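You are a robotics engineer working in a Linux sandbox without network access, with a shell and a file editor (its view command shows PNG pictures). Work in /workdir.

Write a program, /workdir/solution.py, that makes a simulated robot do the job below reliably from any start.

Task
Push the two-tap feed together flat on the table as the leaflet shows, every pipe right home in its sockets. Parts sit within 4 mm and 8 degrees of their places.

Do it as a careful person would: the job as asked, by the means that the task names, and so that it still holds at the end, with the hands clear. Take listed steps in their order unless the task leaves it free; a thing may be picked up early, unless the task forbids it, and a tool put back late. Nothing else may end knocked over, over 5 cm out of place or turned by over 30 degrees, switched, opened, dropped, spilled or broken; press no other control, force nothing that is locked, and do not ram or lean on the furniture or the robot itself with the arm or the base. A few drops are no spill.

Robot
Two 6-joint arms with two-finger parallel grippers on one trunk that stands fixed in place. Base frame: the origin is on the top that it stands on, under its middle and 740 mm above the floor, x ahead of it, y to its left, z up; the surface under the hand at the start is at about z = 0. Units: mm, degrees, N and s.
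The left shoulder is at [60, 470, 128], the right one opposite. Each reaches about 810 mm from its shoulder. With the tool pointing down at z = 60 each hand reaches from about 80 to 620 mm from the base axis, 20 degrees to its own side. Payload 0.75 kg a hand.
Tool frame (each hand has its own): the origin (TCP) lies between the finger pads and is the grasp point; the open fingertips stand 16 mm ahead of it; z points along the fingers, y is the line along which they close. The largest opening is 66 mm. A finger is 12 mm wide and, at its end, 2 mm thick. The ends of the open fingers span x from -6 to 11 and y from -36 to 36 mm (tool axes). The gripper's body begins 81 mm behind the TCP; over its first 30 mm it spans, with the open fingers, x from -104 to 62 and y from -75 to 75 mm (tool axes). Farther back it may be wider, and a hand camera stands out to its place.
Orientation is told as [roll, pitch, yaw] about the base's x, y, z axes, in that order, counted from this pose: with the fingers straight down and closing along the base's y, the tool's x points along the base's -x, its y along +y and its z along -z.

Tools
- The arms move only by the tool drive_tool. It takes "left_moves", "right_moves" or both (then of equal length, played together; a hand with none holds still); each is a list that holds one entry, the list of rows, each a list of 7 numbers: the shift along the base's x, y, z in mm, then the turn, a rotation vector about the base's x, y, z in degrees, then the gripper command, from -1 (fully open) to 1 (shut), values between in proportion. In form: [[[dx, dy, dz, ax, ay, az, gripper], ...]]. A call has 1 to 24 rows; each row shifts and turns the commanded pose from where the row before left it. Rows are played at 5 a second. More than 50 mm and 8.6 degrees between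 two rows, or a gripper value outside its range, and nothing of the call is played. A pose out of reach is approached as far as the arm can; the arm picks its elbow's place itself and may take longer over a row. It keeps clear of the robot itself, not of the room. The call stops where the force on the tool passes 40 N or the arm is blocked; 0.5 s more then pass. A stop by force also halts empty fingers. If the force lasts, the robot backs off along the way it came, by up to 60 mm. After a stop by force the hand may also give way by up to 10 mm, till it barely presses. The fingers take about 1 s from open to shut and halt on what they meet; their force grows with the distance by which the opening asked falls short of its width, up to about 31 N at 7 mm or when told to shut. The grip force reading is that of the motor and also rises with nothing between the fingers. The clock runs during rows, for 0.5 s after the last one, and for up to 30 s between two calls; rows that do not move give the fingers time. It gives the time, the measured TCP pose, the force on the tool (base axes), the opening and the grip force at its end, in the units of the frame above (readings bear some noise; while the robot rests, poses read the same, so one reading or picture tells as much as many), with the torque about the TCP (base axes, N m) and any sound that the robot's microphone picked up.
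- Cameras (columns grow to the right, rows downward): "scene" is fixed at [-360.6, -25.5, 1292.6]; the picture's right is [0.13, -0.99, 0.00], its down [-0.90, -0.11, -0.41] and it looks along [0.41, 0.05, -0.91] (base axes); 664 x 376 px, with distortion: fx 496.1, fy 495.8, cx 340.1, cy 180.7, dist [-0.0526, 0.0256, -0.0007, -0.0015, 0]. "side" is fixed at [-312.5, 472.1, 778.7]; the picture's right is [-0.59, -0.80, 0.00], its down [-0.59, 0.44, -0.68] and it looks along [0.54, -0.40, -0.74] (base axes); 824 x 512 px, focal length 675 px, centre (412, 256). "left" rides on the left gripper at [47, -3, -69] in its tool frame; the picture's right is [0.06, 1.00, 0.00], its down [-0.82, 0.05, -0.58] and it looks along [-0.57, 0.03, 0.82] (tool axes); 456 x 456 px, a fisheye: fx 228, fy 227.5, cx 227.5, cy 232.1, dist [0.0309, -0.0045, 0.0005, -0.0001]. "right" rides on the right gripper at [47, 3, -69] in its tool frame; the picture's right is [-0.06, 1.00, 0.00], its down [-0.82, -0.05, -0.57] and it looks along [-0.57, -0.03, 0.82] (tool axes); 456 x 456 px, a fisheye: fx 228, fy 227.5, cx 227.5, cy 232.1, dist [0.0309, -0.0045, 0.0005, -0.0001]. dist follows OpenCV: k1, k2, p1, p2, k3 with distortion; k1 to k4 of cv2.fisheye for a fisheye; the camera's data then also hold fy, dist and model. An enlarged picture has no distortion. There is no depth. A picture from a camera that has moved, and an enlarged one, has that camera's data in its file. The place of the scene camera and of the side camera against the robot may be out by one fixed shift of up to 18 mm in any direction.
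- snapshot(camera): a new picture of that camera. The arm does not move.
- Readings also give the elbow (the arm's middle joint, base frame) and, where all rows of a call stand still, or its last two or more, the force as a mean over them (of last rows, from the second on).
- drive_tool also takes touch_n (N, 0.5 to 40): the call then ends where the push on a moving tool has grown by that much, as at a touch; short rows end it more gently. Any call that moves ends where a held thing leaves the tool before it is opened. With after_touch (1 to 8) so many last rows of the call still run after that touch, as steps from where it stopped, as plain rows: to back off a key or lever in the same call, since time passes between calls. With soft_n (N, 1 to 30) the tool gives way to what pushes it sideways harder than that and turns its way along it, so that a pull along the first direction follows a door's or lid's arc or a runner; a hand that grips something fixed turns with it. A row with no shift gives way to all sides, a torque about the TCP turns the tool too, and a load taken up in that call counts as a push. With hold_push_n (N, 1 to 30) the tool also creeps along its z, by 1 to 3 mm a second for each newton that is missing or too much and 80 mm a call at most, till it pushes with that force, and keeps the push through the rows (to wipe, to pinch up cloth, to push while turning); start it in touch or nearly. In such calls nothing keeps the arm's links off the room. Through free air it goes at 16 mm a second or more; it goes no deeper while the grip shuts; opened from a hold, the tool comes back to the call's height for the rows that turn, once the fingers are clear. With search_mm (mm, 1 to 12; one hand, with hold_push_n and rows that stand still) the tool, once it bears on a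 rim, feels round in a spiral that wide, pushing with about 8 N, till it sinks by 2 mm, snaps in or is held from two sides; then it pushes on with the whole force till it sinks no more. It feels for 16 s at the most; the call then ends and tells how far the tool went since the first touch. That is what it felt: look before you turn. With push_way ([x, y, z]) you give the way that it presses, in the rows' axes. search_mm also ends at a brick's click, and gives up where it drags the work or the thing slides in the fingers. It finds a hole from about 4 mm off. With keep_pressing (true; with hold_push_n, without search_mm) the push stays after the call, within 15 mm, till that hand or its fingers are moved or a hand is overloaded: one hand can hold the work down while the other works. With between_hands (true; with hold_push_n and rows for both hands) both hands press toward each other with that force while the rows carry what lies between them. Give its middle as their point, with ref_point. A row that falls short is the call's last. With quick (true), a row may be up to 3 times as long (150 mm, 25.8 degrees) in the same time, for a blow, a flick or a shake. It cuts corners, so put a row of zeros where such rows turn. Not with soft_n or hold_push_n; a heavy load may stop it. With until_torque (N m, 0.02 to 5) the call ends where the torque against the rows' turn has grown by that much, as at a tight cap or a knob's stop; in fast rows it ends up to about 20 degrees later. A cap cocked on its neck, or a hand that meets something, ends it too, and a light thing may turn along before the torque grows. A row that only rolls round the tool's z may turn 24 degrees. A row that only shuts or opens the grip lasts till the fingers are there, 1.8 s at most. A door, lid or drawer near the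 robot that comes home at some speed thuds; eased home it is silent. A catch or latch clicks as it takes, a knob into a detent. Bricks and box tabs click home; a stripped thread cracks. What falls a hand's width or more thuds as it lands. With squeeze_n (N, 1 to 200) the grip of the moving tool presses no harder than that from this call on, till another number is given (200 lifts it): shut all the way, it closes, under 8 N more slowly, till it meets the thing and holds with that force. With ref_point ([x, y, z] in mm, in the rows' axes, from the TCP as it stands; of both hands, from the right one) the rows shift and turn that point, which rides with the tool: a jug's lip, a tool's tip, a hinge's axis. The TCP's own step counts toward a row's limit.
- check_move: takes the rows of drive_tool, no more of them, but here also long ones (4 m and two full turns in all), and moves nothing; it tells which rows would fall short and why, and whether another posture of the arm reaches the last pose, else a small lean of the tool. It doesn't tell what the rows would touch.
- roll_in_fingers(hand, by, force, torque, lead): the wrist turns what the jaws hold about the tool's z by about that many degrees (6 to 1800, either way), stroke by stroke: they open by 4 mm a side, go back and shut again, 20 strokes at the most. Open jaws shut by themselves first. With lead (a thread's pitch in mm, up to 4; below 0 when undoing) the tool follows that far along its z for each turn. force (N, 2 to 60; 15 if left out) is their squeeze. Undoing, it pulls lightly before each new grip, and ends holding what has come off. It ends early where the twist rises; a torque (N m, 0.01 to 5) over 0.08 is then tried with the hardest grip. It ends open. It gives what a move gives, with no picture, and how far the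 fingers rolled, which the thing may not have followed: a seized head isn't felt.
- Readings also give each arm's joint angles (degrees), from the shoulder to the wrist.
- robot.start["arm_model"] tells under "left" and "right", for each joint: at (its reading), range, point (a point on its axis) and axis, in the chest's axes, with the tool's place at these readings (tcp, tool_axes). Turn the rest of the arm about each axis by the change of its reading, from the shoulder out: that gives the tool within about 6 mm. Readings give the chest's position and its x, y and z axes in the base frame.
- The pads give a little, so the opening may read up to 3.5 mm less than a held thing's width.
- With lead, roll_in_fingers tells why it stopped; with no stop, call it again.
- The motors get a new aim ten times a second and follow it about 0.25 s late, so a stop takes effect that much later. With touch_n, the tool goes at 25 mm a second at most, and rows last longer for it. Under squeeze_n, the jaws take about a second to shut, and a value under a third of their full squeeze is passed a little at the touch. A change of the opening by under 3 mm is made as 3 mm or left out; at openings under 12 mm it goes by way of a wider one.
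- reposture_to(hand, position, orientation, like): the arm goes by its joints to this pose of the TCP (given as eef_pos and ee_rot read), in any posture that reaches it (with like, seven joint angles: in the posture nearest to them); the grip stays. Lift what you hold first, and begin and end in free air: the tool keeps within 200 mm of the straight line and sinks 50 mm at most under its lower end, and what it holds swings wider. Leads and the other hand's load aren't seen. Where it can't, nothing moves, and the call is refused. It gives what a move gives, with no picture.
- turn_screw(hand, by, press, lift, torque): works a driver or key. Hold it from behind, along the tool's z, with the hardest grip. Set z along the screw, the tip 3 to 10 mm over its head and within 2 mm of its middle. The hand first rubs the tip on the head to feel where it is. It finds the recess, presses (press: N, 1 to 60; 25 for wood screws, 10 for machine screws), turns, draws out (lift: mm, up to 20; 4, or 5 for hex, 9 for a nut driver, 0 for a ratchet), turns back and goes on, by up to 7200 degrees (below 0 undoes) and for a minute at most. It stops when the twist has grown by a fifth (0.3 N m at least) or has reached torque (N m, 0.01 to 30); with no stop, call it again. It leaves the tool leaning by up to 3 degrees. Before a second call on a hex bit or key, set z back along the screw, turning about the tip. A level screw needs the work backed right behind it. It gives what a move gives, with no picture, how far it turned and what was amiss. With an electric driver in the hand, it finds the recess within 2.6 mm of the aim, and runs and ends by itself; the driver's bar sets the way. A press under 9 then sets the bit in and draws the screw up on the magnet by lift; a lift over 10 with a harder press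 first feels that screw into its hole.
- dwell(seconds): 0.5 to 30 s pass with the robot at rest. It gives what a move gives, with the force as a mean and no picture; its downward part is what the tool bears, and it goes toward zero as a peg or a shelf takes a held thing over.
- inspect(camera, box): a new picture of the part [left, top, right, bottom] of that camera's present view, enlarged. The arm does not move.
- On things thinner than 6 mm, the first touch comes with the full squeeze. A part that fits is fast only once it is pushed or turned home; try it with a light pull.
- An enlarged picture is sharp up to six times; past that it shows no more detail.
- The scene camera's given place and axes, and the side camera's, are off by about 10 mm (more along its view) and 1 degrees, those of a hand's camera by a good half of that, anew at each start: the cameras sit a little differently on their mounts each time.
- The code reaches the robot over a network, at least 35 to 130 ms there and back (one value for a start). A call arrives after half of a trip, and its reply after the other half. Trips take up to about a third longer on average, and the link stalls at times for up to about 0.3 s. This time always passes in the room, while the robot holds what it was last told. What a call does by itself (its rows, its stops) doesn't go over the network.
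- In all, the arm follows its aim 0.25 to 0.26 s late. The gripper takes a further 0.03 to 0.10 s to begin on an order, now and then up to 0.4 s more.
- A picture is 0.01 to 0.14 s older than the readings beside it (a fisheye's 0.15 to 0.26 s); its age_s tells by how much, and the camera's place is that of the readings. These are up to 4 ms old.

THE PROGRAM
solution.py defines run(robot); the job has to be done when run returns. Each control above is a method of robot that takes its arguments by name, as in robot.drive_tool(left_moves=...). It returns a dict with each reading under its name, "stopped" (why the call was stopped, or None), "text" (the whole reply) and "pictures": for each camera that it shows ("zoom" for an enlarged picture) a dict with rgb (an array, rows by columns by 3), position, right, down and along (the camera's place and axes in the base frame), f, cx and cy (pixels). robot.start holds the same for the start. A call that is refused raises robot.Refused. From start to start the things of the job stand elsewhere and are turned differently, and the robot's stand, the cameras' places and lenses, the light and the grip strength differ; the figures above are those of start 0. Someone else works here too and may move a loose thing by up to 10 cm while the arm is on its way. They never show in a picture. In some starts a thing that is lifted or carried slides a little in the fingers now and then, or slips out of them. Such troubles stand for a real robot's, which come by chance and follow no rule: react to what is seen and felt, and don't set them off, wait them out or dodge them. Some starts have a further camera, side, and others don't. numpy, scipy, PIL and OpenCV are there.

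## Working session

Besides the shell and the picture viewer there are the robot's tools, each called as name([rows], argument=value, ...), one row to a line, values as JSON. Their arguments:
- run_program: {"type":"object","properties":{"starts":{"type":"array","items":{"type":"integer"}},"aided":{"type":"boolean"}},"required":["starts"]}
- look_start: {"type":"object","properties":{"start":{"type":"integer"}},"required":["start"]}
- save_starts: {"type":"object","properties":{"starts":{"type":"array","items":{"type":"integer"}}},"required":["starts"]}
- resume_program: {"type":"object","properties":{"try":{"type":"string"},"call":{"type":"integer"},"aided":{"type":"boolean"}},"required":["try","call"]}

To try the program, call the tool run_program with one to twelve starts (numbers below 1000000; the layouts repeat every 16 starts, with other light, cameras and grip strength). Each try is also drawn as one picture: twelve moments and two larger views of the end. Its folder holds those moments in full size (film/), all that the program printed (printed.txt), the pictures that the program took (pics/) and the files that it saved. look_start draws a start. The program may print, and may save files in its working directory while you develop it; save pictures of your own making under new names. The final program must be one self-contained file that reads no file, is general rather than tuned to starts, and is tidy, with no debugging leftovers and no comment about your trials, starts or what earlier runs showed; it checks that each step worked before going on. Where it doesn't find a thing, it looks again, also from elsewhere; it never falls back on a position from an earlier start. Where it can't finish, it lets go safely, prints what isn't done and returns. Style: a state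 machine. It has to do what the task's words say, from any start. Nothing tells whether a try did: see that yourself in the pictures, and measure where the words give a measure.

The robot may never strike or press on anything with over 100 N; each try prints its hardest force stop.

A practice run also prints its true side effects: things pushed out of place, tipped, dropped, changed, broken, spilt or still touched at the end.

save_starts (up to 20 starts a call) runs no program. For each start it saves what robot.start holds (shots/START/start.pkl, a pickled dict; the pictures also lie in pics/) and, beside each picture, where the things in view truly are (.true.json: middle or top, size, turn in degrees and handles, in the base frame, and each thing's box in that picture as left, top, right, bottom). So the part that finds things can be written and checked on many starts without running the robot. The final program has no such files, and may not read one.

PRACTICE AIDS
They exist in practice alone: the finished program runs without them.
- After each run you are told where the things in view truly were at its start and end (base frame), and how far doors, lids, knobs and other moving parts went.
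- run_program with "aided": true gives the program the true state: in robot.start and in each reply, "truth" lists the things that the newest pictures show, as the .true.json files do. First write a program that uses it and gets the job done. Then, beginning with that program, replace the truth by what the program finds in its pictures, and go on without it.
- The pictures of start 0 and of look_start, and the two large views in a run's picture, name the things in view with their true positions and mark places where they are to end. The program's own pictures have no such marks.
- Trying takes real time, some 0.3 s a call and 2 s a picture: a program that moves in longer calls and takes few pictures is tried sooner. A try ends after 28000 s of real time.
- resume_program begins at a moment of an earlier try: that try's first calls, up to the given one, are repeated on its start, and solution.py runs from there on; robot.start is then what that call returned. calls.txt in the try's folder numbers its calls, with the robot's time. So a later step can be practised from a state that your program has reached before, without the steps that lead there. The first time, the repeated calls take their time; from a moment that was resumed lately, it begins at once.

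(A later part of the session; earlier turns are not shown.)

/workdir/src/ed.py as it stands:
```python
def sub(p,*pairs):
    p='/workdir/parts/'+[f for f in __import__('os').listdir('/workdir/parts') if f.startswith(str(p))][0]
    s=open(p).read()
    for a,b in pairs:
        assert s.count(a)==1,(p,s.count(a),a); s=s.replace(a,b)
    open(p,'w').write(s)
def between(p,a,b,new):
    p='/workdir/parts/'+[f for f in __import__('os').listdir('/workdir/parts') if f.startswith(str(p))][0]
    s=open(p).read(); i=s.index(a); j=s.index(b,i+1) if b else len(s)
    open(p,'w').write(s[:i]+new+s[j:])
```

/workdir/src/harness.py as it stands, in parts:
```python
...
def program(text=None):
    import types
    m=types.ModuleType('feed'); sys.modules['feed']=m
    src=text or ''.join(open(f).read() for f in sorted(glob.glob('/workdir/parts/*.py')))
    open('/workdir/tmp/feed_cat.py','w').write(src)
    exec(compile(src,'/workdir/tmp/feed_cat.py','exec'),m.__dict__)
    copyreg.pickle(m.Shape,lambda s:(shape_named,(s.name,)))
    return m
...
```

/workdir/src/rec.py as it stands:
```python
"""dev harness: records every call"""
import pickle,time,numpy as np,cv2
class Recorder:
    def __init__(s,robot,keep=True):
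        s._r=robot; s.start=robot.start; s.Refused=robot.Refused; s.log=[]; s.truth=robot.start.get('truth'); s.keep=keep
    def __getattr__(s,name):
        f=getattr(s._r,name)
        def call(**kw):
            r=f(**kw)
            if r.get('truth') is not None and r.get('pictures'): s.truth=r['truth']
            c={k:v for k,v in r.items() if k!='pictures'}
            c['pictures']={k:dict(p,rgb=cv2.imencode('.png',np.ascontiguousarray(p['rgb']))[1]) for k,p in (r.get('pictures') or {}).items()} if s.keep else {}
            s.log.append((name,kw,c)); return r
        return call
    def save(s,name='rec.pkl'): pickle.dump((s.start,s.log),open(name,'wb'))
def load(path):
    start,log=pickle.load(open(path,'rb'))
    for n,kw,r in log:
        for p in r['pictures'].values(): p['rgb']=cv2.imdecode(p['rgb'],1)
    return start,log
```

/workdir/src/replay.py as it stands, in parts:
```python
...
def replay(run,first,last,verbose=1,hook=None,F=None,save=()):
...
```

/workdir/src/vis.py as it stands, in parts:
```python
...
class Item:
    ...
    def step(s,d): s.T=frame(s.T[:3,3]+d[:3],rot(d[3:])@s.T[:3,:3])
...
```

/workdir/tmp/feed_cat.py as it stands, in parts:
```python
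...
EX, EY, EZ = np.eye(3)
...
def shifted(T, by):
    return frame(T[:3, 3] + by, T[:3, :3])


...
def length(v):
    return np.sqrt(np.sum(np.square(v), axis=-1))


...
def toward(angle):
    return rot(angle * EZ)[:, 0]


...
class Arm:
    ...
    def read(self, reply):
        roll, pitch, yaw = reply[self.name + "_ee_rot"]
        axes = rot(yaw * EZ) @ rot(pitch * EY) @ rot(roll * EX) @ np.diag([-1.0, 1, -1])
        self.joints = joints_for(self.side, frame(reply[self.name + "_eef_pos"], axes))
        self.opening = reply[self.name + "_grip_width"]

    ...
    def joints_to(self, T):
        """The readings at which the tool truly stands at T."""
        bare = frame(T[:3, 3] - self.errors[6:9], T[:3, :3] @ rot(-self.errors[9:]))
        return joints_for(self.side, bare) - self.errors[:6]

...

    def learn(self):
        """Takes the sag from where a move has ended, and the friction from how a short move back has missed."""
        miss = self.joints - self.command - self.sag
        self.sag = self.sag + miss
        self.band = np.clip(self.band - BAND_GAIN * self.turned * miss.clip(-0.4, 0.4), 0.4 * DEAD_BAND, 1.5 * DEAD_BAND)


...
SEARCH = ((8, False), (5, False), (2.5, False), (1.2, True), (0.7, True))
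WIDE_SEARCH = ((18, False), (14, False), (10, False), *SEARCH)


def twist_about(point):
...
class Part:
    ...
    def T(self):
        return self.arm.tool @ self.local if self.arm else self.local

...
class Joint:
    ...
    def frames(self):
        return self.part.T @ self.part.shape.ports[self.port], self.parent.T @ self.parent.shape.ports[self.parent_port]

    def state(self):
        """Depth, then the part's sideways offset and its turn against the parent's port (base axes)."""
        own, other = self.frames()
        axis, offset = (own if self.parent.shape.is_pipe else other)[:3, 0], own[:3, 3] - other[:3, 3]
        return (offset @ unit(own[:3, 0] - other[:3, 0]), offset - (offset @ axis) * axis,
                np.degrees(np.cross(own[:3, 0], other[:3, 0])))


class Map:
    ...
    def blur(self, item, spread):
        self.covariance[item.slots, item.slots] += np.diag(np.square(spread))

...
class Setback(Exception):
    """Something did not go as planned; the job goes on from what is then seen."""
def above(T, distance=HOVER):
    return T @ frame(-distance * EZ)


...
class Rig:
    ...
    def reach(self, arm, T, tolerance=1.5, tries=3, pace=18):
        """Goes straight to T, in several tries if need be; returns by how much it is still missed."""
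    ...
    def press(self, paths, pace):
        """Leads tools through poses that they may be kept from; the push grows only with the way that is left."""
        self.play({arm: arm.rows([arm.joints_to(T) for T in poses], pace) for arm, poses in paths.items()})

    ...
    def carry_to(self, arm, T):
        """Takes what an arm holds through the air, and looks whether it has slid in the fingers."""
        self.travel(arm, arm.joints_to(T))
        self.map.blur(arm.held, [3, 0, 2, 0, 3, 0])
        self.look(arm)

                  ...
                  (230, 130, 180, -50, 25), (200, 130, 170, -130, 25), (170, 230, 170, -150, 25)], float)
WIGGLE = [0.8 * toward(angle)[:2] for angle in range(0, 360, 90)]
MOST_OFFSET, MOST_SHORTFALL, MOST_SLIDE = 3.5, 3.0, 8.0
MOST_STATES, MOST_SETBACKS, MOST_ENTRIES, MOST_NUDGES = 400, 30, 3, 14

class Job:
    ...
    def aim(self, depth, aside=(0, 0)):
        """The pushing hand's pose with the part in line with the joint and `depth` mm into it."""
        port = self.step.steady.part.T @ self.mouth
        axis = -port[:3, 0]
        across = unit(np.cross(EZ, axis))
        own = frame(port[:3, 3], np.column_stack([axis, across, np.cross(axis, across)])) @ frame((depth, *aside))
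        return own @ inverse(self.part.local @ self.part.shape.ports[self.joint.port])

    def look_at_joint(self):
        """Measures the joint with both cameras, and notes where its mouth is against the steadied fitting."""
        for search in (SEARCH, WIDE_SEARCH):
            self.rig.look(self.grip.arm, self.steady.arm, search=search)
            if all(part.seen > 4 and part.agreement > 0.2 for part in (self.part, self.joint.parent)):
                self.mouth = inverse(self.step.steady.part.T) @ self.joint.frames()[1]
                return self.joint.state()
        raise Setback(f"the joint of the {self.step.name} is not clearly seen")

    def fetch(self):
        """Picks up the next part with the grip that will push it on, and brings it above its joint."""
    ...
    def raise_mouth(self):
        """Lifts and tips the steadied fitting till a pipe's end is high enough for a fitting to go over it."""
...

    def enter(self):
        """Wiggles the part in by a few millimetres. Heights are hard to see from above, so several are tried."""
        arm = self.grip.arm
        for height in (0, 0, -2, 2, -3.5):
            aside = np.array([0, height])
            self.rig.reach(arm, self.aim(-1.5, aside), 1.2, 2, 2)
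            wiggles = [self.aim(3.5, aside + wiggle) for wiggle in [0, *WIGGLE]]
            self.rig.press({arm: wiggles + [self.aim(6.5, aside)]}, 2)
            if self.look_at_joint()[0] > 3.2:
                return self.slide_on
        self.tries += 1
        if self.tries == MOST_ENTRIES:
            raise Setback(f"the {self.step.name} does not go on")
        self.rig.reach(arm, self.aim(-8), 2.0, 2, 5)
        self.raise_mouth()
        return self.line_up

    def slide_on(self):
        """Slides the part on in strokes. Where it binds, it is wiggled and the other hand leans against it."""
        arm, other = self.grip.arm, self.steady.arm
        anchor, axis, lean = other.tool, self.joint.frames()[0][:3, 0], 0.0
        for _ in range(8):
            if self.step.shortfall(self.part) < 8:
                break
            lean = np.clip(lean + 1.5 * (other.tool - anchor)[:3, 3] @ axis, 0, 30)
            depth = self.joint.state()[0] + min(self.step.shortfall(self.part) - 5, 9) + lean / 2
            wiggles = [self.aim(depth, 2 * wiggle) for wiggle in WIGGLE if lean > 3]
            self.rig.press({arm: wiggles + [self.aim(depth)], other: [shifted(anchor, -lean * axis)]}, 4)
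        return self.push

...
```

```bash
cd /workdir; cat src/harness.py; cat solution.py; cat src/judge.py; cat src/ed.py; cat src/show.sh; ls runs | tail -30
```

```text
"""development wrapper round the program: logs, checkpoints, overlays, resume"""
import sys,os,glob,pickle,copyreg,time,importlib,traceback,gzip
import numpy as np,cv2
sys.path[:0]=['/workdir/src','/workdir/tmp']
import rec,dv
def program(text=None):
    import types
    m=types.ModuleType('feed'); sys.modules['feed']=m
    src=text or ''.join(open(f).read() for f in sorted(glob.glob('/workdir/parts/*.py')))
    open('/workdir/tmp/feed_cat.py','w').write(src)
    exec(compile(src,'/workdir/tmp/feed_cat.py','exec'),m.__dict__)
    copyreg.pickle(m.Shape,lambda s:(shape_named,(s.name,)))
    return m
def shape_named(n): return [s for s in sys.modules['feed'].KIT if s.name==n][0]
def dump(job):
    r=job.rig.robot; job.rig.robot=None
    try: return pickle.dumps(job)
    finally: job.rig.robot=r
def joint_text(j):
    d,o,t=j.state(); return 'depth %.1f off %s turn %s'%(d,o,t)
def feed_text(F,job):
    tee=job.steps[0].part
    if tee is None or tee.local is None: return ''
    o=F.flat(*tee.T[:2,3],16,F.heading(tee.T[:3,0])); out='tee %s %.1f '%(o[:2,3],F.heading(o[:3,0]))
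    for s in job.steps[1:]:
        if s.part is not None and s.part.local is not None and (not s.shape.is_pipe or not any(c.parent is s and c.part for c in job.steps)):
            d=F.difference(F.inverse(o)@s.part.T,s.place); out+=' %s %.1f(%.1f,%.1f,%.1f)'%(''.join(w[0] for w in s.name.split()),s.shortfall(s.part),d[0],d[1],d[5])
    return out
def instrument(F,R,verbose=1,stop=None,save=True):
    """prints states and looks; keeps checkpoints"""
    R.points=[]; R.looks=0; R.job=None; t0=time.time()
    def wrap(name):
        f=getattr(F.Job,name)
        def g(self):
            R.job=self; R.points.append((len(R.log),name,dump(self)))
            print('[%d] %s %s %s %s  (%.0fs)'%(len(R.log),name.upper(),self.step.name if self.step else '',self.part.shape.name if self.part else '',self.grip.arm.name if self.grip else '',time.time()-t0),feed_text(F,self) if name in('decide','finish','nudge') else '')
            if stop and stop(self,name): return None
            return f(self)
        g.__name__=name; setattr(F.Job,name,g)
    for n in STATES:
        if hasattr(F.Job,n): wrap(n)
    look=F.Rig.look
    def look2(self,*arms,**kw):
        pics=look(self,*arms,**kw); job=R.job; M=self.map
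        if save:
            os.makedirs('ov',exist_ok=True)
            for k,p in enumerate(pics): cv2.imwrite('ov/%04d_%s.jpg'%(len(R.log)-len(pics)+k,p.arm.name),dv.overlay(M,p,2,gamma=.8))
        if verbose>0:
            s='   look %d %s'%(len(R.log),'+'.join(a.name[0] for a in arms))
            if job.part is not None and job.part.local is not None:
                s+=' seen %d/%.2f'%(job.part.seen,job.part.agreement)
                if job.joint and job.joint.part is job.part and job.part.arm: s+=' '+joint_text(job.joint)+' z %.1f'%job.joint.frames()[1][2,3]+' par %d/%.2f'%(job.joint.parent.seen,job.joint.parent.agreement)
                elif R.truth: s+=' err %s'%dv.part_error(job.part,R.truth)
            print(s,'known',len(M.known))
        return pics
    F.Rig.look=look2
    if verbose>1:
        follow=F.Rig.follow
        def follow2(self,arm,path,pace):
            follow(self,arm,path,pace); r=R.log[-1][2]
            print('     move %d %s n=%d miss %s F %s'%(len(R.log),arm.name[0],len(path),F.difference(arm.tool,arm.tool_at(path[-1])),np.array(r[arm.name+'_contact_force'])))
        F.Rig.follow=follow2
STATES='calibrate survey decide search clear relay carry fetch hold line_up enter slide_on push release finish recover inspect nudge lay_down'.split()
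def run(robot,verbose=1,stop=None,resume=None,patch=None,text=None):
    F=program(text); R=rec.Recorder(robot); out=sys.stdout; sys.stdout=open('log.txt','w'); t0=time.time()
    if patch: patch(F,R)
    instrument(F,R,verbose,stop)
    try:
        if resume:
            path,call=resume; _,name,blob=[p for p in pickle.load(gzip.open(path+'/points.pkl')) if p[0]==call][-1]
            job=pickle.loads(blob); job.rig.robot=R; R.log+=[('pad',{},{'pictures':{}})]*call; job.run(getattr(job,name))
        else: F.run(R)
    except Exception: print(traceback.format_exc())
    finally:
        R.save(); pickle.dump(R.points,gzip.open('points.pkl','wb',1))
        job=R.job; M=job.map
        line='END %ds calls %d setbacks %d nudges %d known %d %s'%(time.time()-t0,len(R.log),job.setbacks,job.nudges,len(M.known),feed_text(F,job)); print(line)
        if R.truth:
            import judge; things=[]
            for cam in [c for c in('scene','side','left','right') if c in robot.start['pictures'] or c=='scene']:
                things+=[t for t in robot.snapshot(camera=cam)['truth'] if not any(t['centre']==u['centre'] for u in things)]
            print(judge.judge(things))
        sys.stdout.close(); sys.stdout=out
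        L=[l for l in open('log.txt').read().split('\n') if l and l[0] not in '[ ']
        print('\n'.join(l[:260] for l in (L if len(L)<9 else L[:4]+['...']+L[-4:])))
import sys; sys.path.insert(0,'/workdir/src')
import harness
def run(robot): harness.run(robot,verbose=2)
"""measures a finished feed from true centres"""
import numpy as np,itertools
IDEAL={'feed tee':[(0,15.5)],'long pipe':[(-68,0),(68,0)],'feed elbow':[(-120.5,-15.5),(120.5,-15.5)],'short pipe':[(-136,-53),(136,-53),(0,54.4)],'brass-ended socket':[(-136,-88.5),(136,-88.5)]}
def judge(things):
    g={n:[t for t in things if t['name']==n] for n in IDEAL}
    if any(len(g[n])!=len(IDEAL[n]) for n in g): return 'incomplete truth '+str({n:len(v) for n,v in g.items()})
    tee=g['feed tee'][0]; a=np.radians(tee['yaw']); R=np.array([[np.cos(a),-np.sin(a)],[np.sin(a),np.cos(a)]])
    P,Q,N=[],[],[]
    for n in IDEAL:
        loc=[(np.array(t['centre'][:2])-tee['centre'][:2])@R+(0,15.5) for t in g[n]]
        best=min(itertools.permutations(loc),key=lambda p:np.abs(np.array(p)-IDEAL[n]).sum())
        P+=best; Q+=IDEAL[n]; N+=[n.split()[-1][:2] if 'pipe' not in n else n[0]+'p']*len(best)
    P,Q=np.array(P),np.array(Q,float); e=P-Q
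    p,q=P-P.mean(0),Q-Q.mean(0); th=np.arctan2((q[:,0]*p[:,1]-q[:,1]*p[:,0]).sum(),(p*q).sum())
    f=p-q@np.array([[np.cos(th),np.sin(th)],[-np.sin(th),np.cos(th)]])
    z=max(t['centre'][2] for v in g.values() for t in v),min(t['centre'][2] for v in g.values() for t in v)
    return 'TRUE tee-frame max %.1f best-fit max %.1f z %s | '%(np.hypot(*e.T).max(),np.hypot(*f.T).max(),z)+' '.join('%s(%.1f,%.1f)'%(n,*x) for n,x in zip(N[1:],e[1:]))
def sub(p,*pairs):
    p='/workdir/parts/'+[f for f in __import__('os').listdir('/workdir/parts') if f.startswith(str(p))][0]
    s=open(p).read()
    for a,b in pairs:
        assert s.count(a)==1,(p,s.count(a),a); s=s.replace(a,b)
    open(p,'w').write(s)
def between(p,a,b,new):
    p='/workdir/parts/'+[f for f in __import__('os').listdir('/workdir/parts') if f.startswith(str(p))][0]
    s=open(p).read(); i=s.index(a); j=s.index(b,i+1) if b else len(s)
    open(p,'w').write(s[:i]+new+s[j:])
#!/bin/bash
# show.sh run from to [m]: log lines between two call numbers (m: with moves)
python - "$@" <<'P'
import sys,re
run,a,b=sys.argv[1],int(sys.argv[2]),int(sys.argv[3]); m=len(sys.argv)>4; k=0
for l in open(f'/workdir/runs/{run}/log.txt'):
    g=re.match(r'\[(\d+)\]|\s+(?:look|move) (\d+)',l)
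    if g: k=int(g.group(1) or g.group(2))
    if a<=k<=b and (m or 'move' not in l[:10]): print(re.sub(r'\s+',' ',l).replace('[ ','[').replace(' known 10','').strip()[:200])
P
013_start11
013_start4
013_start5
014_start0
015_start0
015_start1
015_start11
016_start0
017_start0
017_start4
018_start0
018_start1
018_start12
018_start9
019_start9
020_start0
021_start0
022_start1
022_start5
022_start8
022_start9
023_start9
024_start10
024_start11
024_start2
024_start3
024_start4
024_start6
024_start7
024_start9
```

```bash
cd /workdir; ls runs/024_start10; cat tmp/entries.py; python tmp/entries.py 024_start10 024_start11 024_start9 024_start4 | cut -c1-200; src/show.sh 024_start11 249 300 m | head -60
```

```text
calls.txt
film
film.png
log.txt
ov
pics
points.pkl
printed.txt
rec.pkl
solution.py
import sys,re,collections
for run in sys.argv[1:]:
    st=None; rows=collections.OrderedDict()
    for l in open(f'runs/{run}/log.txt'):
        m=re.match(r'\[(\d+)\] (\w+) (\w+ \w+(?: pipe)?)',l)
        if m: st,name=m.group(2),m.group(3).replace('branch pipe pipe','branch pipe'); continue
        m=re.search(r'look (\d+).*depth (\S+) off \[\s*(\S+)\s+(\S+)\s+(\S+?)\s*\].* z (\S+)',l)
        if m and st in('ENTER','LINE_UP'):
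            r=rows.setdefault(name,[0,0,None]); r[st=='ENTER']+=1
            if st=='ENTER' and float(m.group(2))>3.2: r[2]=(int(m.group(1)),float(m.group(5)))
    print(run,' '.join('%s:%d/%d(%s)'%(''.join(w[0] for w in n.split()[:2]),r[0],r[1],r[2] and r[2][1]) for n,r in rows.items()))
024_start10 ll:2/1(0.2) rl:2/1(-2.7) le:7/13(-0.1) re:3/1(-1.5) ls:2/1(0.3) rs:2/1(-0.4) ls:2/1(0.0) rs:2/1(-0.6) bp:11/24(1.3)
024_start11 ll:2/2(-1.1) rl:2/1(0.2) le:9/22(-0.9) re:2/5(-3.8) ls:4/9(-1.5) rs:6/13(0.7) ls:2/2(0.7) rs:2/1(-0.6) bp:5/7(0.4)
024_start9 ll:4/1(1.4) rl:4/1(-0.8) le:2/1(-1.3) re:2/2(-0.8) ls:2/1(1.0) rs:6/14(-0.4) ls:3/1(0.6) rs:3/1(0.5) bp:2/1(0.6)
024_start4 ll:2/1(-0.9) rl:2/1(-0.3) le:2/1(-2.1) re:2/1(-1.4) ls:4/8(-0.7) rs:2/4(1.0) ls:2/1(-0.4) rs:2/1(1.1) bp:2/4(0.4)
look 249 l+r seen 20/0.65 depth -3.9 off [0.2 0. -0.8] turn [0.5 0. -0.1] z 20.5 par 69/0.77
[249] ENTER left elbow elbow left (364s)
move 250 l n=1 miss [-0.8 0.6 0.4 0.1 0.4 0.2] F [0.1 1.7 -1. ]
look 253 l+r seen 14/0.45 depth 0.8 off [-3.2 -0. -0.9] turn [1.1 0. -0.2] z 19.1 par 58/0.79
move 254 l n=1 miss [0.1 -2. -0.5 0. -0.4 -0.2] F [1.7 -5.3 -1.2]
move 255 l n=1 miss [0.2 0.5 1.5 -0.3 -0. -0. ] F [0.6 -1.8 -1.5]
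look 258 l+r seen 17/0.65 depth 0.9 off [-1.6 0. -1. ] turn [1.6 0. -0.1] z 18.2 par 63/0.86
move 259 l n=1 miss [2.1 0.6 0.8 -0.1 -0.3 0.4] F [0.4 -2.7 0.5]
move 260 l n=1 miss [-0.3 0.6 0.1 0.1 0.1 -0.1] F [0. 1.7 -0.2]
look 263 l+r seen 11/0.52 depth 0.9 off [-2.4 0. -3.3] turn [1.2 0. 0.6] z 17.3 par 65/0.88
move 264 l n=1 miss [-0.7 -0.6 -1.1 0.2 -0. -0.1] F [0. -0.3 -3. ]
move 265 l n=1 miss [0.1 -1.4 1. -0.3 -0.1 -0.1] F [-1. 1. -0.1]
look 268 l+r seen 14/0.50 depth 0.1 off [-3. -0. 0.3] turn [1.4 0. 0.3] z 16.8 par 64/0.86
move 269 l n=1 miss [-0.5 -0.8 0.8 -0.1 -0.1 0.2] F [0.3 -1.5 2.4]
move 270 l n=1 miss [1.2 -0.4 1. -0.4 -0.3 -0.2] F [1.2 -1.6 -0.6]
look 273 l+r seen 10/0.48 depth 1.3 off [0.4 0.1 -3.5] turn [1.3 0. -0.8] z 16.3 par 69/0.92
move 274 l n=1 miss [1.6 2.6 -2.5 0.5 0.2 0.8] F [1.3 -3.7 -0.5]
move 275 l n=1 miss [-1.9 0.3 -0.1 -0.1 0.1 -0.7] F [-0.9 0.5 -1.5]
look 277 l+r seen 16/0.52 depth -8.6 off [-2.8 -0. 0. ] turn [0.4 0. -0.4] z 16.0 par 80/0.86
move 278 r n=1 miss [1.7 -0.7 -0.3 -0.1 -0.1 -0.2] F [-0.5 1.5 -3. ]
move 279 r n=1 miss [-0.8 0. 0. 0. -0.2 0.2] F [-0.6 1.1 -2.5]
look 281 l+r seen 15/0.48 depth -9.3 off [-2.5 -0. -2.9] turn [0.3 0. -0.2] z 19.1 par 78/0.83
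move 282 r n=1 miss [-0.9 0.5 1.1 0.2 0.2 -0.1] F [0.4 1.6 -2. ]
move 283 r n=1 miss [0.8 -1. 0.4 -0.2 -0. 0.2] F [1.2 0.3 -0.9]
look 285 l+r seen 20/0.65 depth -11.2 off [-3.1 -0. -3.7] turn [0.5 0. -0.3] z 19.9 par 83/0.87
[285] LINE_UP left elbow elbow left (434s)
look 287 l+r seen 18/0.58 depth -11.1 off [-2.5 0. -4.1] turn [0.7 0. -0.5] z 20.2 par 84/0.88
move 288 l n=1 miss [-0.5 0.7 -1.2 0.4 0.1 -0.1] F [1.1 -0.8 -1.1]
move 289 l n=1 miss [0.9 -0.1 0.2 0. -0.2 0.4] F [0.8 -2.2 -0.8]
look 291 l+r seen 15/0.48 depth -4.0 off [-1.3 -0. -0.1] turn [0.1 0. 0.6] z 20.4 par 76/0.82
[291] ENTER left elbow elbow left (441s)
move 292 l n=1 miss [-0.4 -0.2 0.2 -0.3 0.2 -0.2] F [-0.4 1.8 0.1]
look 295 l+r seen 7/0.32 depth 0.9 off [-2.2 -0. -2.3] turn [1.6 0. 0.8] z 18.1 par 65/0.86
move 296 l n=1 miss [0.5 -1.7 -0.1 -0.1 -0.2 -0. ] F [1.9 -3.2 -1. ]
move 297 l n=1 miss [0.7 1. -0.1 -0.1 0.1 0.2] F [0. -0.3 -0.8]
look 300 l+r seen 14/0.45 depth 0.7 off [-1.3 -0. -0.4] turn [1.5 0. 0.2] z 17.4 par 66/0.86
```

```bash
cd /workdir; sed -n 247,252p runs/024_start11/calls.txt | cut -c1-150; cat src/rec.py; cat runs/021_start0/solution.py; cat tmp/relerr.py; for r in "024_start10 807" "024_start10 251" "024_start9 453" "024_start11 249" "024_start11 605" "024_start11 694" "024_start4 378"; do set -- $r; grep "^\[$2\]" runs/$1/log.txt; done
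```

```text
247 438.6 s drive_tool
248 438.7 s snapshot
249 438.8 s snapshot
250 440.9 s drive_tool
251 445.1 s drive_tool
252 445.2 s snapshot
"""dev harness: records every call"""
import pickle,time,numpy as np,cv2
class Recorder:
    def __init__(s,robot,keep=True):
        s._r=robot; s.start=robot.start; s.Refused=robot.Refused; s.log=[]; s.truth=robot.start.get('truth'); s.keep=keep
    def __getattr__(s,name):
        f=getattr(s._r,name)
        def call(**kw):
            r=f(**kw)
            if r.get('truth') is not None and r.get('pictures'): s.truth=r['truth']
            c={k:v for k,v in r.items() if k!='pictures'}
            c['pictures']={k:dict(p,rgb=cv2.imencode('.png',np.ascontiguousarray(p['rgb']))[1]) for k,p in (r.get('pictures') or {}).items()} if s.keep else {}
            s.log.append((name,kw,c)); return r
        return call
    def save(s,name='rec.pkl'): pickle.dump((s.start,s.log),open(name,'wb'))
def load(path):
    start,log=pickle.load(open(path,'rb'))
    for n,kw,r in log:
        for p in r['pictures'].values(): p['rgb']=cv2.imdecode(p['rgb'],1)
    return start,log
import sys; sys.path.insert(0,'/workdir/src')
import harness
def patch(F,R):
    F.Arm.band=F.DEAD_BAND; F.Arm.way=F.Arm.turned=F.np.zeros(6); F.Planner.shunned=[]
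def run(robot): harness.run(robot,verbose=2,resume=('/workdir/runs/018_start0',653),patch=patch,stop=lambda j,n:n=='decide')
"""relative error (part - parent) of the estimate at each ENTER, against the number of pecks that followed"""
import sys,pickle,gzip,re; sys.path[:0]=['src','tmp']
import harness,numpy as np,dv
F=harness.program(); np.set_printoptions(precision=1,suppress=True,linewidth=200)
MID={'tee':(0,15.5,0),'elbow':(15.5,15.5,0)}
def err(p,truth):
    c=F.apply(p.T,MID.get(p.shape.name,(0,0,0))); t=min((t for t in truth if dv.NAMES.get(t['name'])==p.shape.name),key=lambda t:F.length(np.array(t['centre'])-c))
    return c-t['centre'],t
rows=[]
for run in sys.argv[1:]:
    start,log=pickle.load(open(f'runs/{run}/rec.pkl','rb')); P=pickle.load(gzip.open(f'runs/{run}/points.pkl'))
    for i,(k,name,blob) in enumerate(P):
        if name!='enter': continue
        job=pickle.loads(blob); truth=log[k-1][2]['truth']+log[k-2][2]['truth']
        n=sum(l[0]=='snapshot' for l in log[k:P[i+1][0]])//2; won=P[i+1][1] in('slide_on','push')
        a,ta=err(job.part,truth); b,tb=err(job.joint.parent,truth); ax=job.joint.frames()[0][:3,0]; side=np.cross([0,0,1],ax)
        e=a-b; d,o,t=job.joint.state()
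        rows.append((job.step.name,run,k,min(n,5),won,e@ax,e@side,e[2],a[2],b[2],ta['centre'][2],tb['centre'][2],np.degrees(ax[2]),ta['tilt'],tb['tilt']))
last=None
for name in dict.fromkeys(r[0] for r in rows):
    R=[r for r in rows if r[0]==name]; easy=np.array([r[5:] for r in R if r[3]==1 and r[4]])
    print(name,'first-try n',len(easy),'mean',easy.mean(0)[:8],'sd',easy.std(0)[:3])
    for r in R:
        if r[3]>2: print('    ',*r[1:5],'rel',np.array(r[5:8]),'ez',np.array(r[8:10]),'z',*r[10:12],'pitch %.1f'%r[12],'tilt',*r[13:])
[807] ENTER branch pipe short pipe right  (1299s) 
[251] ENTER left elbow elbow left  (355s) 
[453] ENTER right short pipe short pipe right  (674s) 
[249] ENTER left elbow elbow left  (364s) 
[605] ENTER left short pipe short pipe left  (958s) 
[694] ENTER right short pipe short pipe right  (1152s) 
[378] ENTER left short pipe short pipe left  (574s) 
```

```bash
cd /workdir; src/show.sh 024_start10 236 345 | cut -c1-130
```

```text
look 239 l+r seen 31/0.94 depth -41.3 off [-1.6 -3.3 55.9] turn [3.4 0.1 -1.3] z 15.8 par 91/0.98
look 243 l+r seen 31/0.94 depth -42.0 off [-4.5 -3.1 50.9] turn [2.7 0.1 -1.1] z 20.8 par 89/0.96
[245] LINE_UP left elbow elbow left (348s)
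look 247 l+r seen 28/0.85 depth -11.4 off [1.6 0. 0.6] turn [0.3 0. 0.2] z 20.4 par 82/0.88
look 251 l+r seen 21/0.62 depth -2.7 off [0.9 0. 2. ] turn [-0.3 -0. -0. ] z 20.5 par 76/0.81
[251] ENTER left elbow elbow left (355s)
look 255 l+r seen 19/0.66 depth 1.6 off [1. 0.1 -1.5] turn [1.8 0.1 -0.6] z 17.8 par 54/0.71
look 259 l+r seen 16/0.62 depth 1.6 off [-2.2 -0. -2. ] turn [0.8 0. 0.5] z 17.6 par 56/0.73
look 263 l+r seen 16/0.52 depth 2.1 off [0.5 0. -1.3] turn [0.6 0. -0.1] z 16.8 par 53/0.67
look 268 l+r seen 19/0.59 depth 0.6 off [-1.7 -0.1 1.4] turn [1.4 0. 0.9] z 15.6 par 66/0.84
look 273 l+r seen 0/0.00 depth 9.0 off [0.7 -0. -2.2] turn [-0.1 0. 0.1] z 15.5 par 36/0.50
look 275 l+r seen 1/0.04 depth 8.6 off [0.2 -0. -2.4] turn [-0.1 0. 0.6] z 15.7 par 56/0.78
Setback: the joint of the left elbow is not clearly seen
[275] RECOVER left elbow elbow left (416s)
[280] LAY_DOWN left elbow elbow left (426s)
look 284 l seen 18/0.64 err [2.5 1.4 2.1]
look 289 l seen 54/0.73 err [2.5 1.8 -0. ]
[289] DECIDE left elbow elbow left (441s) tee [163.2 -3.8] -90.1 llp 1.2(-1.2,0.2,-0.3) rlp 4.2(4.2,0.1,0.1)
[289] FETCH left elbow elbow left (441s)
look 291 l seen 56/0.71 err [2.4 1.9 0. ]
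look 298 l seen 31/0.91 depth -41.6 off [-2. -3. 55.4] turn [3.2 -0. -0.2] z 15.8 par 75/0.97
[298] HOLD left elbow elbow left (451s)
look 300 r seen 0/0.00 depth -42.9 off [-2.9 -2.9 54.7] turn [3.1 -0. -0.1] z 15.9 par 31/0.89
look 306 l+r seen 31/0.91 depth -41.6 off [-2.7 -3. 54.9] turn [3. 0. -0.8] z 16.1 par 91/0.96
look 310 l+r seen 31/0.91 depth -42.1 off [-2.2 -2.8 51.3] turn [2.6 0. -1.2] z 19.7 par 92/0.97
look 314 l+r seen 31/0.91 depth -44.6 off [-8.1 -2.7 50.2] turn [2.4 0. -0.8] z 20.7 par 91/0.96
[316] LINE_UP left elbow elbow left (474s)
look 318 l+r seen 24/0.71 depth -7.7 off [3.8 0. 2.3] turn [-0.6 -0. -0.1] z 20.8 par 88/0.92
look 322 l+r seen 24/0.71 depth -2.1 off [2.3 -0. 1.8] turn [-0. -0. 0.1] z 20.8 par 86/0.95
look 326 l+r seen 25/0.74 depth -1.8 off [1.6 0. 0.6] turn [-0.2 -0. -0. ] z 21.0 par 76/0.89
[326] ENTER left elbow elbow left (486s)
look 331 l+r seen 25/0.74 depth 1.3 off [0.7 0. 0.2] turn [1.1 0. -0. ] z 19.5 par 67/0.86
look 336 l+r seen 21/0.66 depth 1.2 off [0.6 0. -1.4] turn [1.1 0. -0.3] z 19.0 par 53/0.67
look 340 l+r seen 16/0.47 depth 2.4 off [1.3 0. -0.9] turn [0.9 0. -0.8] z 17.2 par 52/0.66
look 345 l+r seen 21/0.62 depth 0.2 off [-1.7 -0.1 3.1] turn [1.3 0. 0.9] z 16.2 par 63/0.79
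```

```bash
cd /workdir; ls runs/024_start10/ov | sed -n '/024[5-9]/p;/027[0-5]/p'; python - <<'E'
import cv2,numpy as np
f=['0249_left','0250_right','0271_left','0272_right']
ims=[cv2.imread(f'/workdir/runs/024_start10/ov/{n}.jpg') for n in f]
ims=[im[200:760,150:760] for im in ims]
cv2.imwrite('/workdir/tmp/v.png',np.vstack([np.hstack(ims[:2]),np.hstack(ims[2:])]))
E
```

```text
0245_left.jpg
0246_right.jpg
0249_left.jpg
0271_left.jpg
0272_right.jpg
0273_left.jpg
0274_right.jpg
```

View /workdir/tmp/v.png

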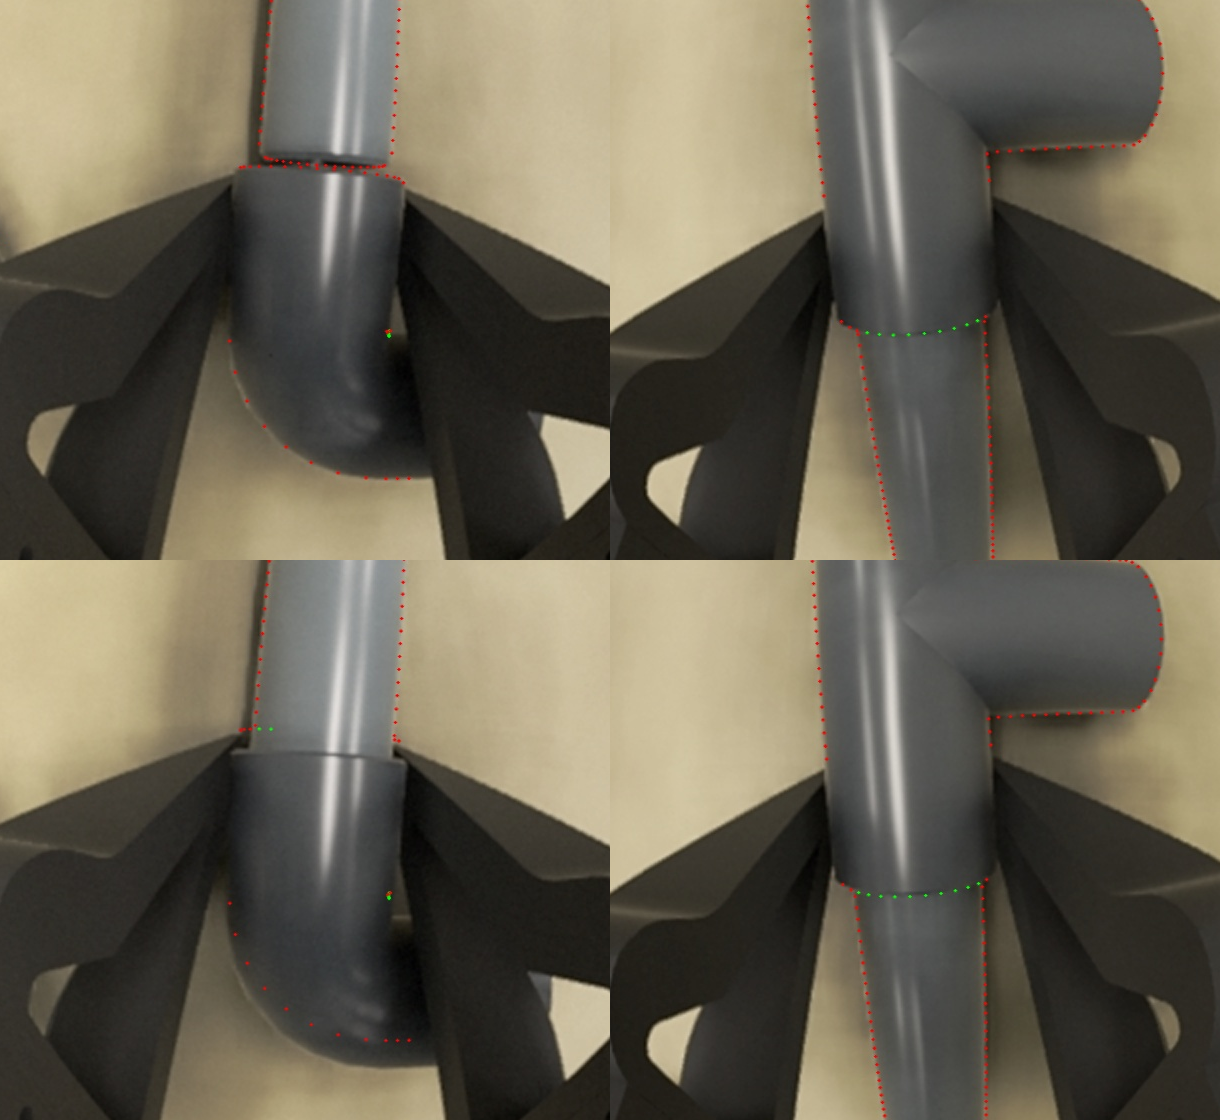

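```bash
cd /workdir; cat src/replay.py; cat tmp/track.py; python tmp/track.py 024_start10 245 276 "feed elbow" 1 | cut -c1-170
```

```text
"""feeds a recorded try's readings and pictures to the present Map, from a checkpoint on"""
import sys,pickle,gzip,time,os; sys.path.insert(0,'/workdir/src')
import harness,rec,dv; import numpy as np,cv2
def replay(run,first,last,verbose=1,hook=None,F=None,save=()):
    F=F or harness.program(); path=f'/workdir/runs/{run}'
    start,log=pickle.load(open(path+'/rec.pkl','rb')); points=pickle.load(gzip.open(path+'/points.pkl'))
    k0,_,blob=[p for p in points if p[0]<=first][-1]; job=pickle.loads(blob); M=job.map; arms=M.arms
    if not hasattr(M,'stir'): M.stir=0.
    for p in M.known: p.last_place=p.T[:3,3]
    slides=[]; fs=F.Map.find_slides
    def fs2(self,pics):
        before={p:p.T for p in self.known}; r=fs(self,pics)
        slides.extend('%s slid %.0f'%(p.shape.name,F.length((p.T-T)[:3,3])) for p,T in before.items() if F.length((p.T-T)[:3,3])>1); return r
    F.Map.find_slides=fs2
    pics=[]; stats=[]
    for k in range(k0,min(last,len(log))):
        name,kw,r=log[k]
        if name=='snapshot':
            a=arms[kw['camera']=='right']; s=dict(r['pictures'][a.name]); s['rgb']=cv2.imdecode(s['rgb'],1); a.read_picture(s); pics.append((F.Picture(s,a),r.get('truth') or []))
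            if k+1<len(log) and log[k+1][0]=='snapshot' and len(pics)<2 and log[k+1][1]!=kw and not any(p[0]==k+1 for p in points): continue
            t=time.time(); M.observe([p for p,_ in pics],F.SEARCH); t=time.time()-t; truth=sum([x for _,x in pics],[])
            seen=[p for p in M.known if p.seen>12]; e=np.array([dv.part_error(p,truth) for p in seen]).reshape(-1,3); ok=np.isfinite(e[:,0])&(F.length(e)<40)
            e=e[ok]; seen=[p for p,o in zip(seen,ok) if o]; e=e-np.median(e,0) if len(e) else e
            agree=sum(p.seen for p in seen)/max(1,sum(p.seen/p.agreement for p in seen)); worst=F.length(e).max() if len(e) else 0
            stats.append((k+1,agree,worst,t))
            if verbose>1 or verbose and (slides or worst>2.5 or agree<.55): print(k+1,'agree %.2f worst %.1f'%(agree,worst),seen and seen[F.length(e).argmax()].shape.name,*slides,'lost %d'%len(M.lost) if M.lost else '')
            if hook: hook(k+1,M,[p for p,_ in pics],truth)
            if k+1 in save:
                for p,_ in pics: cv2.imwrite(f'/workdir/tmp/r{k+1}_{p.arm.name}.png',dv.overlay(M,p,2,gamma=.8)); cv2.imwrite(f'/workdir/tmp/l{k+1}_{p.arm.name}.png',dv.overlay(M,p,2,True,gamma=.8))
            pics=[]; slides.clear()
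        elif name=='drive_tool':
            for a in arms:
                a.read(r); rows=kw.get(a.name+'_moves')
                if not rows: continue
                g=rows[0][-1][6]
                if g==1 and a.grip<1 and 21<a.opening<34:
                    M.attach(min((p for p in M.known if p.shape.is_pipe==(a.opening<27.5) and not p.arm),key=lambda p:F.length(p.balls[:,:3]-a.tool[:3,3]).min()),a)
                elif a.held and (g<1 or a.opening<18):
                    p=a.held; T=p.T; a.held=None; M.lay(p,T,3.0)
                elif a.held and len(rows[0])>12 and not a.held.fitted: M.blur(a.held,[3,0,2,0,3,0])
                a.grip=g
        for kk,_,blob in points:
            if kk==k+1:
                O=pickle.loads(blob).map
                for p,o in zip(M.parts,O.parts):
                    p.fitted=o.fitted
                    if p.shape.is_pipe and p.local is not None and o.local is not None and p.T[:3,0]@o.T[:3,0]<0: p.local=p.local@F.flat(0,0,0,180)
                M.joints=[F.Joint(M.parts[O.parts.index(j.part)],j.port,M.parts[O.parts.index(j.parent)],j.parent_port) for j in O.joints]
                if M.leaflet is None: M.leaflet=O.leaflet
    F.Map.find_slides=fs
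    s=np.array(stats); print(run,len(s),'looks; agree',np.percentile(s[:,1],[0,10,50]).round(2).tolist(),'worst',np.percentile(s[:,2],[50,90,100]).round(1).tolist(),'time %.1f'%s[:,3].mean())
    return M
if __name__=='__main__': replay(sys.argv[1],int(sys.argv[2]),int(sys.argv[3]),int(sys.argv[4]) if len(sys.argv)>4 else 1,save=list(map(int,sys.argv[5:])))
"""true centres over the calls: track.py run from to name"""
import sys,pickle
start,log=pickle.load(open(f'runs/{sys.argv[1]}/rec.pkl','rb')); last=None
for k in range(int(sys.argv[2]),int(sys.argv[3])):
    t=sorted((x['name'][-6:],*map(int,x['centre']),int(x['yaw'])) for x in log[k][2].get('truth') or [] if any(n in x['name'] for n in sys.argv[4].split(',')) and (len(sys.argv)<6 or x['centre'][1]*float(sys.argv[5])>0))
    if log[k][0]=='snapshot' and t and t!=last: print(k+1,*t); last=t
246 (' elbow', 142, 158, 21, -178) (' elbow', 259, 160, 16, -44)
250 (' elbow', 142, 149, 22, -178) (' elbow', 259, 160, 16, -44)
254 (' elbow', 141, 144, 17, -178) (' elbow', 259, 160, 16, -44)
258 (' elbow', 139, 144, 17, -178) (' elbow', 259, 160, 16, -44)
262 (' elbow', 144, 143, 16, -179) (' elbow', 259, 160, 16, -44)
267 (' elbow', 141, 144, 18, -178) (' elbow', 259, 160, 16, -44)
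272 (' elbow', 149, 140, 16, -180) (' elbow', 259, 160, 16, -44)
```

```bash
cd /workdir; cat > tmp/t1.py <<'E'
import sys; sys.path[:0]=['src','tmp']
import harness,replay,numpy as np
F=harness.program(); np.set_printoptions(precision=1,suppress=True)
for b in ([0]*6,[1.5,0,.7,0,1.5,0],[3,0,2,0,3,0]):
    def hook(k,M,pics,truth):
        p=M.arms[0].held; t=M.arms[1].held
        print(k,p.seen,'%.2f'%p.agreement,p.local[:3,3],'z',(p.T@p.shape.ports[1])[2,3].round(1),'| tee',t.seen,t.local[:3,3], 'pipe',[ (q.seen,(q.T@q.shape.ports[1])[2,3].round(1)) for q in M.parts if q.shape is F.LONG_PIPE and q.T[1,3]>0])
        M.blur(p,b)
    replay.replay('024_start10',251,275,0,hook,F)
E
OMP_NUM_THREADS=1 python tmp/t1.py
```

```text
255 18.0 0.69 [-30.5   0.  -10.6] z 15.7 | tee 101.0 [33.1 -0.6 18.5] pipe [(np.float64(54.0), np.float64(17.8))]
259 16.0 0.67 [-30.4   0.1 -10.8] z 14.6 | tee 103.0 [32.8 -0.5 18.8] pipe [(np.float64(56.0), np.float64(17.6))]
263 19.0 0.73 [-30.2   0.1 -11.6] z 14.9 | tee 108.0 [32.8 -0.4 18.9] pipe [(np.float64(53.0), np.float64(16.8))]
268 25.0 0.76 [-30.2   0.1 -11.6] z 15.6 | tee 103.0 [32.6 -0.3 19.2] pipe [(np.float64(66.0), np.float64(15.6))]
273 11.0 0.44 [-32.9   0.1 -14.8] z 14.4 | tee 111.0 [32.3 -0.2 19.1] pipe [(np.float64(37.0), np.float64(15.5))]
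275 12.0 0.44 [-32.7   0.  -15. ] z 14.8 | tee 112.0 [32.3 -0.1 19.1] pipe [(np.float64(57.0), np.float64(15.7))]
024_start10 6 looks; agree [0.71, 0.73, 0.76] worst [3.3, 4.1, 4.2] time 0.3
255 18.0 0.69 [-30.5   0.  -10.6] z 15.7 | tee 101.0 [33.1 -0.6 18.5] pipe [(np.float64(54.0), np.float64(17.8))]
259 16.0 0.67 [-30.4   0.1 -10.8] z 14.5 | tee 103.0 [32.8 -0.5 18.8] pipe [(np.float64(56.0), np.float64(17.6))]
263 19.0 0.73 [-30.2   0.1 -11.6] z 14.9 | tee 108.0 [32.8 -0.4 18.9] pipe [(np.float64(53.0), np.float64(16.8))]
268 25.0 0.76 [-30.3   0.1 -11.6] z 15.5 | tee 103.0 [32.6 -0.3 19.2] pipe [(np.float64(66.0), np.float64(15.6))]
273 13.0 0.59 [-33.5   0.1 -15.7] z 13.7 | tee 111.0 [32.3 -0.2 19.1] pipe [(np.float64(38.0), np.float64(15.5))]
275 13.0 0.62 [-33.5   0.1 -15.9] z 13.8 | tee 111.0 [32.3 -0.1 19.1] pipe [(np.float64(57.0), np.float64(15.7))]
024_start10 6 looks; agree [0.7, 0.73, 0.76] worst [3.3, 4.1, 4.2] time 0.4
255 18.0 0.69 [-30.5   0.  -10.6] z 15.7 | tee 101.0 [33.1 -0.6 18.5] pipe [(np.float64(54.0), np.float64(17.8))]
259 16.0 0.67 [-30.4   0.1 -10.8] z 14.3 | tee 103.0 [32.8 -0.5 18.8] pipe [(np.float64(56.0), np.float64(17.6))]
263 19.0 0.73 [-30.2   0.1 -11.7] z 14.8 | tee 108.0 [32.8 -0.4 18.9] pipe [(np.float64(53.0), np.float64(16.8))]
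268 25.0 0.76 [-30.3   0.1 -11.6] z 15.4 | tee 103.0 [32.6 -0.3 19.2] pipe [(np.float64(66.0), np.float64(15.6))]
273 20.0 0.74 [-32.1   0.1 -16.6] z 15.9 | tee 112.0 [32.3 -0.2 19.1] pipe [(np.float64(35.0), np.float64(15.6))]
275 19.0 0.73 [-31.9   0.1 -16.7] z 16.4 | tee 111.0 [32.3 -0.1 19.1] pipe [(np.float64(57.0), np.float64(15.7))]
024_start10 6 looks; agree [0.71, 0.73, 0.76] worst [3.3, 4.1, 4.2] time 0.4
```

```bash
cd /workdir; cat > tmp/e10.py <<'E'
import sys; sys.path.insert(0,'/workdir/src')
from ed import *
between(90,'    def enter(self):','    def slide_on(self):','''    def enter(self):
        """Wiggles the part in by a few millimetres, and again if it has strayed or seems to have caught."""
        arm, depth = self.grip.arm, 0.0
        height = ENTRY_HEIGHTS[self.tries] + (0.5 if self.part.shape.is_pipe else -0.5)
        self.rig.reach(arm, self.aim(-1.5, (0, height)), 1.2, 2, 2)
        for _ in range(3):
            goal, axis = self.aim(depth + 6.5, (0, height)), self.joint.frames()[0][:3, 0]
            self.rig.press({arm: [self.aim(depth + 3.5, wiggle + (0, height)) for wiggle in WIGGLE] + [goal]}, 2)
            arm.learn_across(goal, axis)
            depth, offset, _ = self.look_at_joint()
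            if depth > 3.2:
                return self.slide_on
            if depth < 1.2 and length(offset - height * EZ) < 1.2:
                break
        return self.back_off

    def back_off(self):
        """Draws the part back for a try at another height, since heights are hard to see from above."""
        self.tries += 1
        if self.tries == len(ENTRY_HEIGHTS):
            raise Setback(f"the {self.step.name} does not go on")
        self.rig.reach(self.grip.arm, self.aim(-7), 2.0, 2, 5)
        self.raise_mouth()
        return self.line_up

''')
sub(90,('WIGGLE = [0.8 * toward(angle)[:2] for angle in range(0, 360, 90)]\n','WIGGLE = 0.8 * np.array([(0, 0), (1, 0), (0, 1), (-1, 0), (0, -1)])\nENTRY_HEIGHTS = (0, -2, 2, 0, -3.5, -2, 3.5, 1, -1)\n'),
 ('MOST_STATES, MOST_SETBACKS, MOST_ENTRIES, MOST_NUDGES = 400, 30, 3, 14','MOST_STATES, MOST_SETBACKS, MOST_NUDGES = 600, 30, 14'),
 ('for wiggle in WIGGLE if lean > 3]','for wiggle in WIGGLE[1:] if lean > 3]'),
 ('''                return self.joint.state()
''','''                return self.joint.state()
            for part in (self.part, self.step.steady.part):
                self.map.blur(part, SLIDE_SPREAD)
'''))
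sub(80,('self.map.blur(arm.held, [3, 0, 2, 0, 3, 0])','self.map.blur(arm.held, SLIDE_SPREAD)'))
sub(60,('WIDE_SEARCH = ((18, False), (14, False), (10, False), *SEARCH)\n','WIDE_SEARCH = ((18, False), (14, False), (10, False), *SEARCH)\nSLIDE_SPREAD = (3, 0, 2, 0, 3, 0)\n'))
sub(50,('''    def learn(self):
''','''    def learn_across(self, T, axis):
        """Takes the sag from how a push along `axis` toward T has strayed sideways."""
        level = shifted(T, axis * ((self.tool - T)[:3, 3] @ axis))
        self.sag = self.sag + self.joints - self.joints_to(level)

    def learn(self):
'''))
E
python tmp/e10.py; sed -i 's/line_up enter slide_on/line_up enter back_off slide_on/' src/harness.py
cat > src/resume_stub.py <<'E'
import sys,glob; sys.path.insert(0,'/workdir/src')
import harness
CASES=[('024_start10',807),('024_start10',251),('024_start9',453),('024_start11',249),('024_start11',605),('024_start11',694),('024_start4',378)]
def run(robot):
    def t(run,k): return float(open(f'/workdir/runs/{run}/calls.txt').read().split('\n')[k-1].split()[1])
    now=robot.dwell(seconds=0.5)['t']
    run,k=min(CASES,key=lambda c:abs(t(*c)+0.6-now))
    print(run,k)
    harness.run(robot,verbose=2,resume=('/workdir/runs/'+run,k),stop=lambda j,n:n in('decide','recover'))
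E
cp src/resume_stub.py solution.py; for r in "024_start10 807" "024_start10 251" "024_start9 453" "024_start11 249" "024_start11 605" "024_start11 694" "024_start4 378"; do set -- $r; sed -n $2p runs/$1/calls.txt; done
```

```text
807 1334.5 s snapshot
251 434.8 s snapshot
453 767.9 s snapshot
249 438.8 s snapshot
605 1014.9 s snapshot
694 1158.7 s snapshot
378 631.1 s snapshot
```

resume_program(try="024_start10", call=807, aided=true)

```text
start 10: the program ran to its end; ended at 1384 s after 35 calls; force stops 0; side effects: none; picture: runs/025_start10/film.png
truly, at the start (base frame, mm): feed tee middle [328.0, 19.0, 16.0], turned -178.0 degrees; long pipe middle [298.0, 251.0, 13.0], turned -113.0 degrees; feed elbow middle [238.0, 151.0, 16.0], turned -45.0 degrees; short pipe middle [265.0, -148.0, 13.0], turned -77.0 degrees; brass-ended socket middle [121.0, -33.0, 16.0], turned -110.0 degrees; long pipe middle [167.0, 341.0, 13.0], turned -90.0 degrees; feed elbow middle [62.0, 140.0, 16.0], turned 16.0 degrees; short pipe middle [175.0, -137.0, 13.0], turned -89.0 degrees; brass-ended socket middle [167.0, -224.0, 16.0], turned -80.0 degrees; short pipe middle [50.0, -170.0, 13.0], turned -179.0 degrees; two-tap feed leaflet middle [515.0, 164.0, 133.0], turned -84.0 degrees; folding rule middle [538.0, 520.0, 17.0], turned -78.0 degrees
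truly, at the end (base frame, mm): feed tee middle [213.0, -13.0, 16.0], turned -89.0 degrees; long pipe middle [199.0, -87.0, 16.0], turned 180.0 degrees; feed elbow middle [183.0, -142.0, 16.0], turned 89.0 degrees; short pipe middle [138.0, 124.0, 16.0], turned -88.0 degrees; brass-ended socket middle [101.0, 123.0, 16.0], turned 91.0 degrees; long pipe middle [195.0, 57.0, 16.0], turned 3.0 degrees; feed elbow middle [177.0, 110.0, 16.0], turned -177.0 degrees; short pipe middle [144.0, -157.0, 16.0], turned -90.0 degrees; brass-ended socket middle [106.0, -157.0, 16.0], turned 90.0 degrees; short pipe middle [254.0, -12.0, 16.0], turned 96.0 degrees; two-tap feed leaflet middle [515.0, 164.0, 133.0], turned -84.0 degrees; duct tape middle [538.0, -450.0, 24.0], turned -90.0 degrees; folding rule middle [538.0, 520.0, 17.0], turned -78.0 degrees
024_start10 807
Not done: the feed has not been measured
END 106s calls 839 setbacks 3 nudges 0 known 10 tee [198.9 -13.8] -89.2  le 3.4(-3.4,-2.7,1.3) re 8.4(8.4,-3.6,-1.9) ls 1.0(-2.3,-3.7,0.8) rs 2.4(6.0,-5.9,-1.4) bp 0.8(-0.2,0.8,0.2)
TRUE tee-frame max 8.2 best-fit max 6.3 z (16.0, 16.0) | lp(-2.3,-1.3) lp(5.7,0.2) el(-3.1,-2.8) el(8.0,-1.2) sp(-2.3,-4.1) sp(6.8,-3.0) sp(-0.3,2.1) so(-1.9,-5.6) so(6.1,-5.5)
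```

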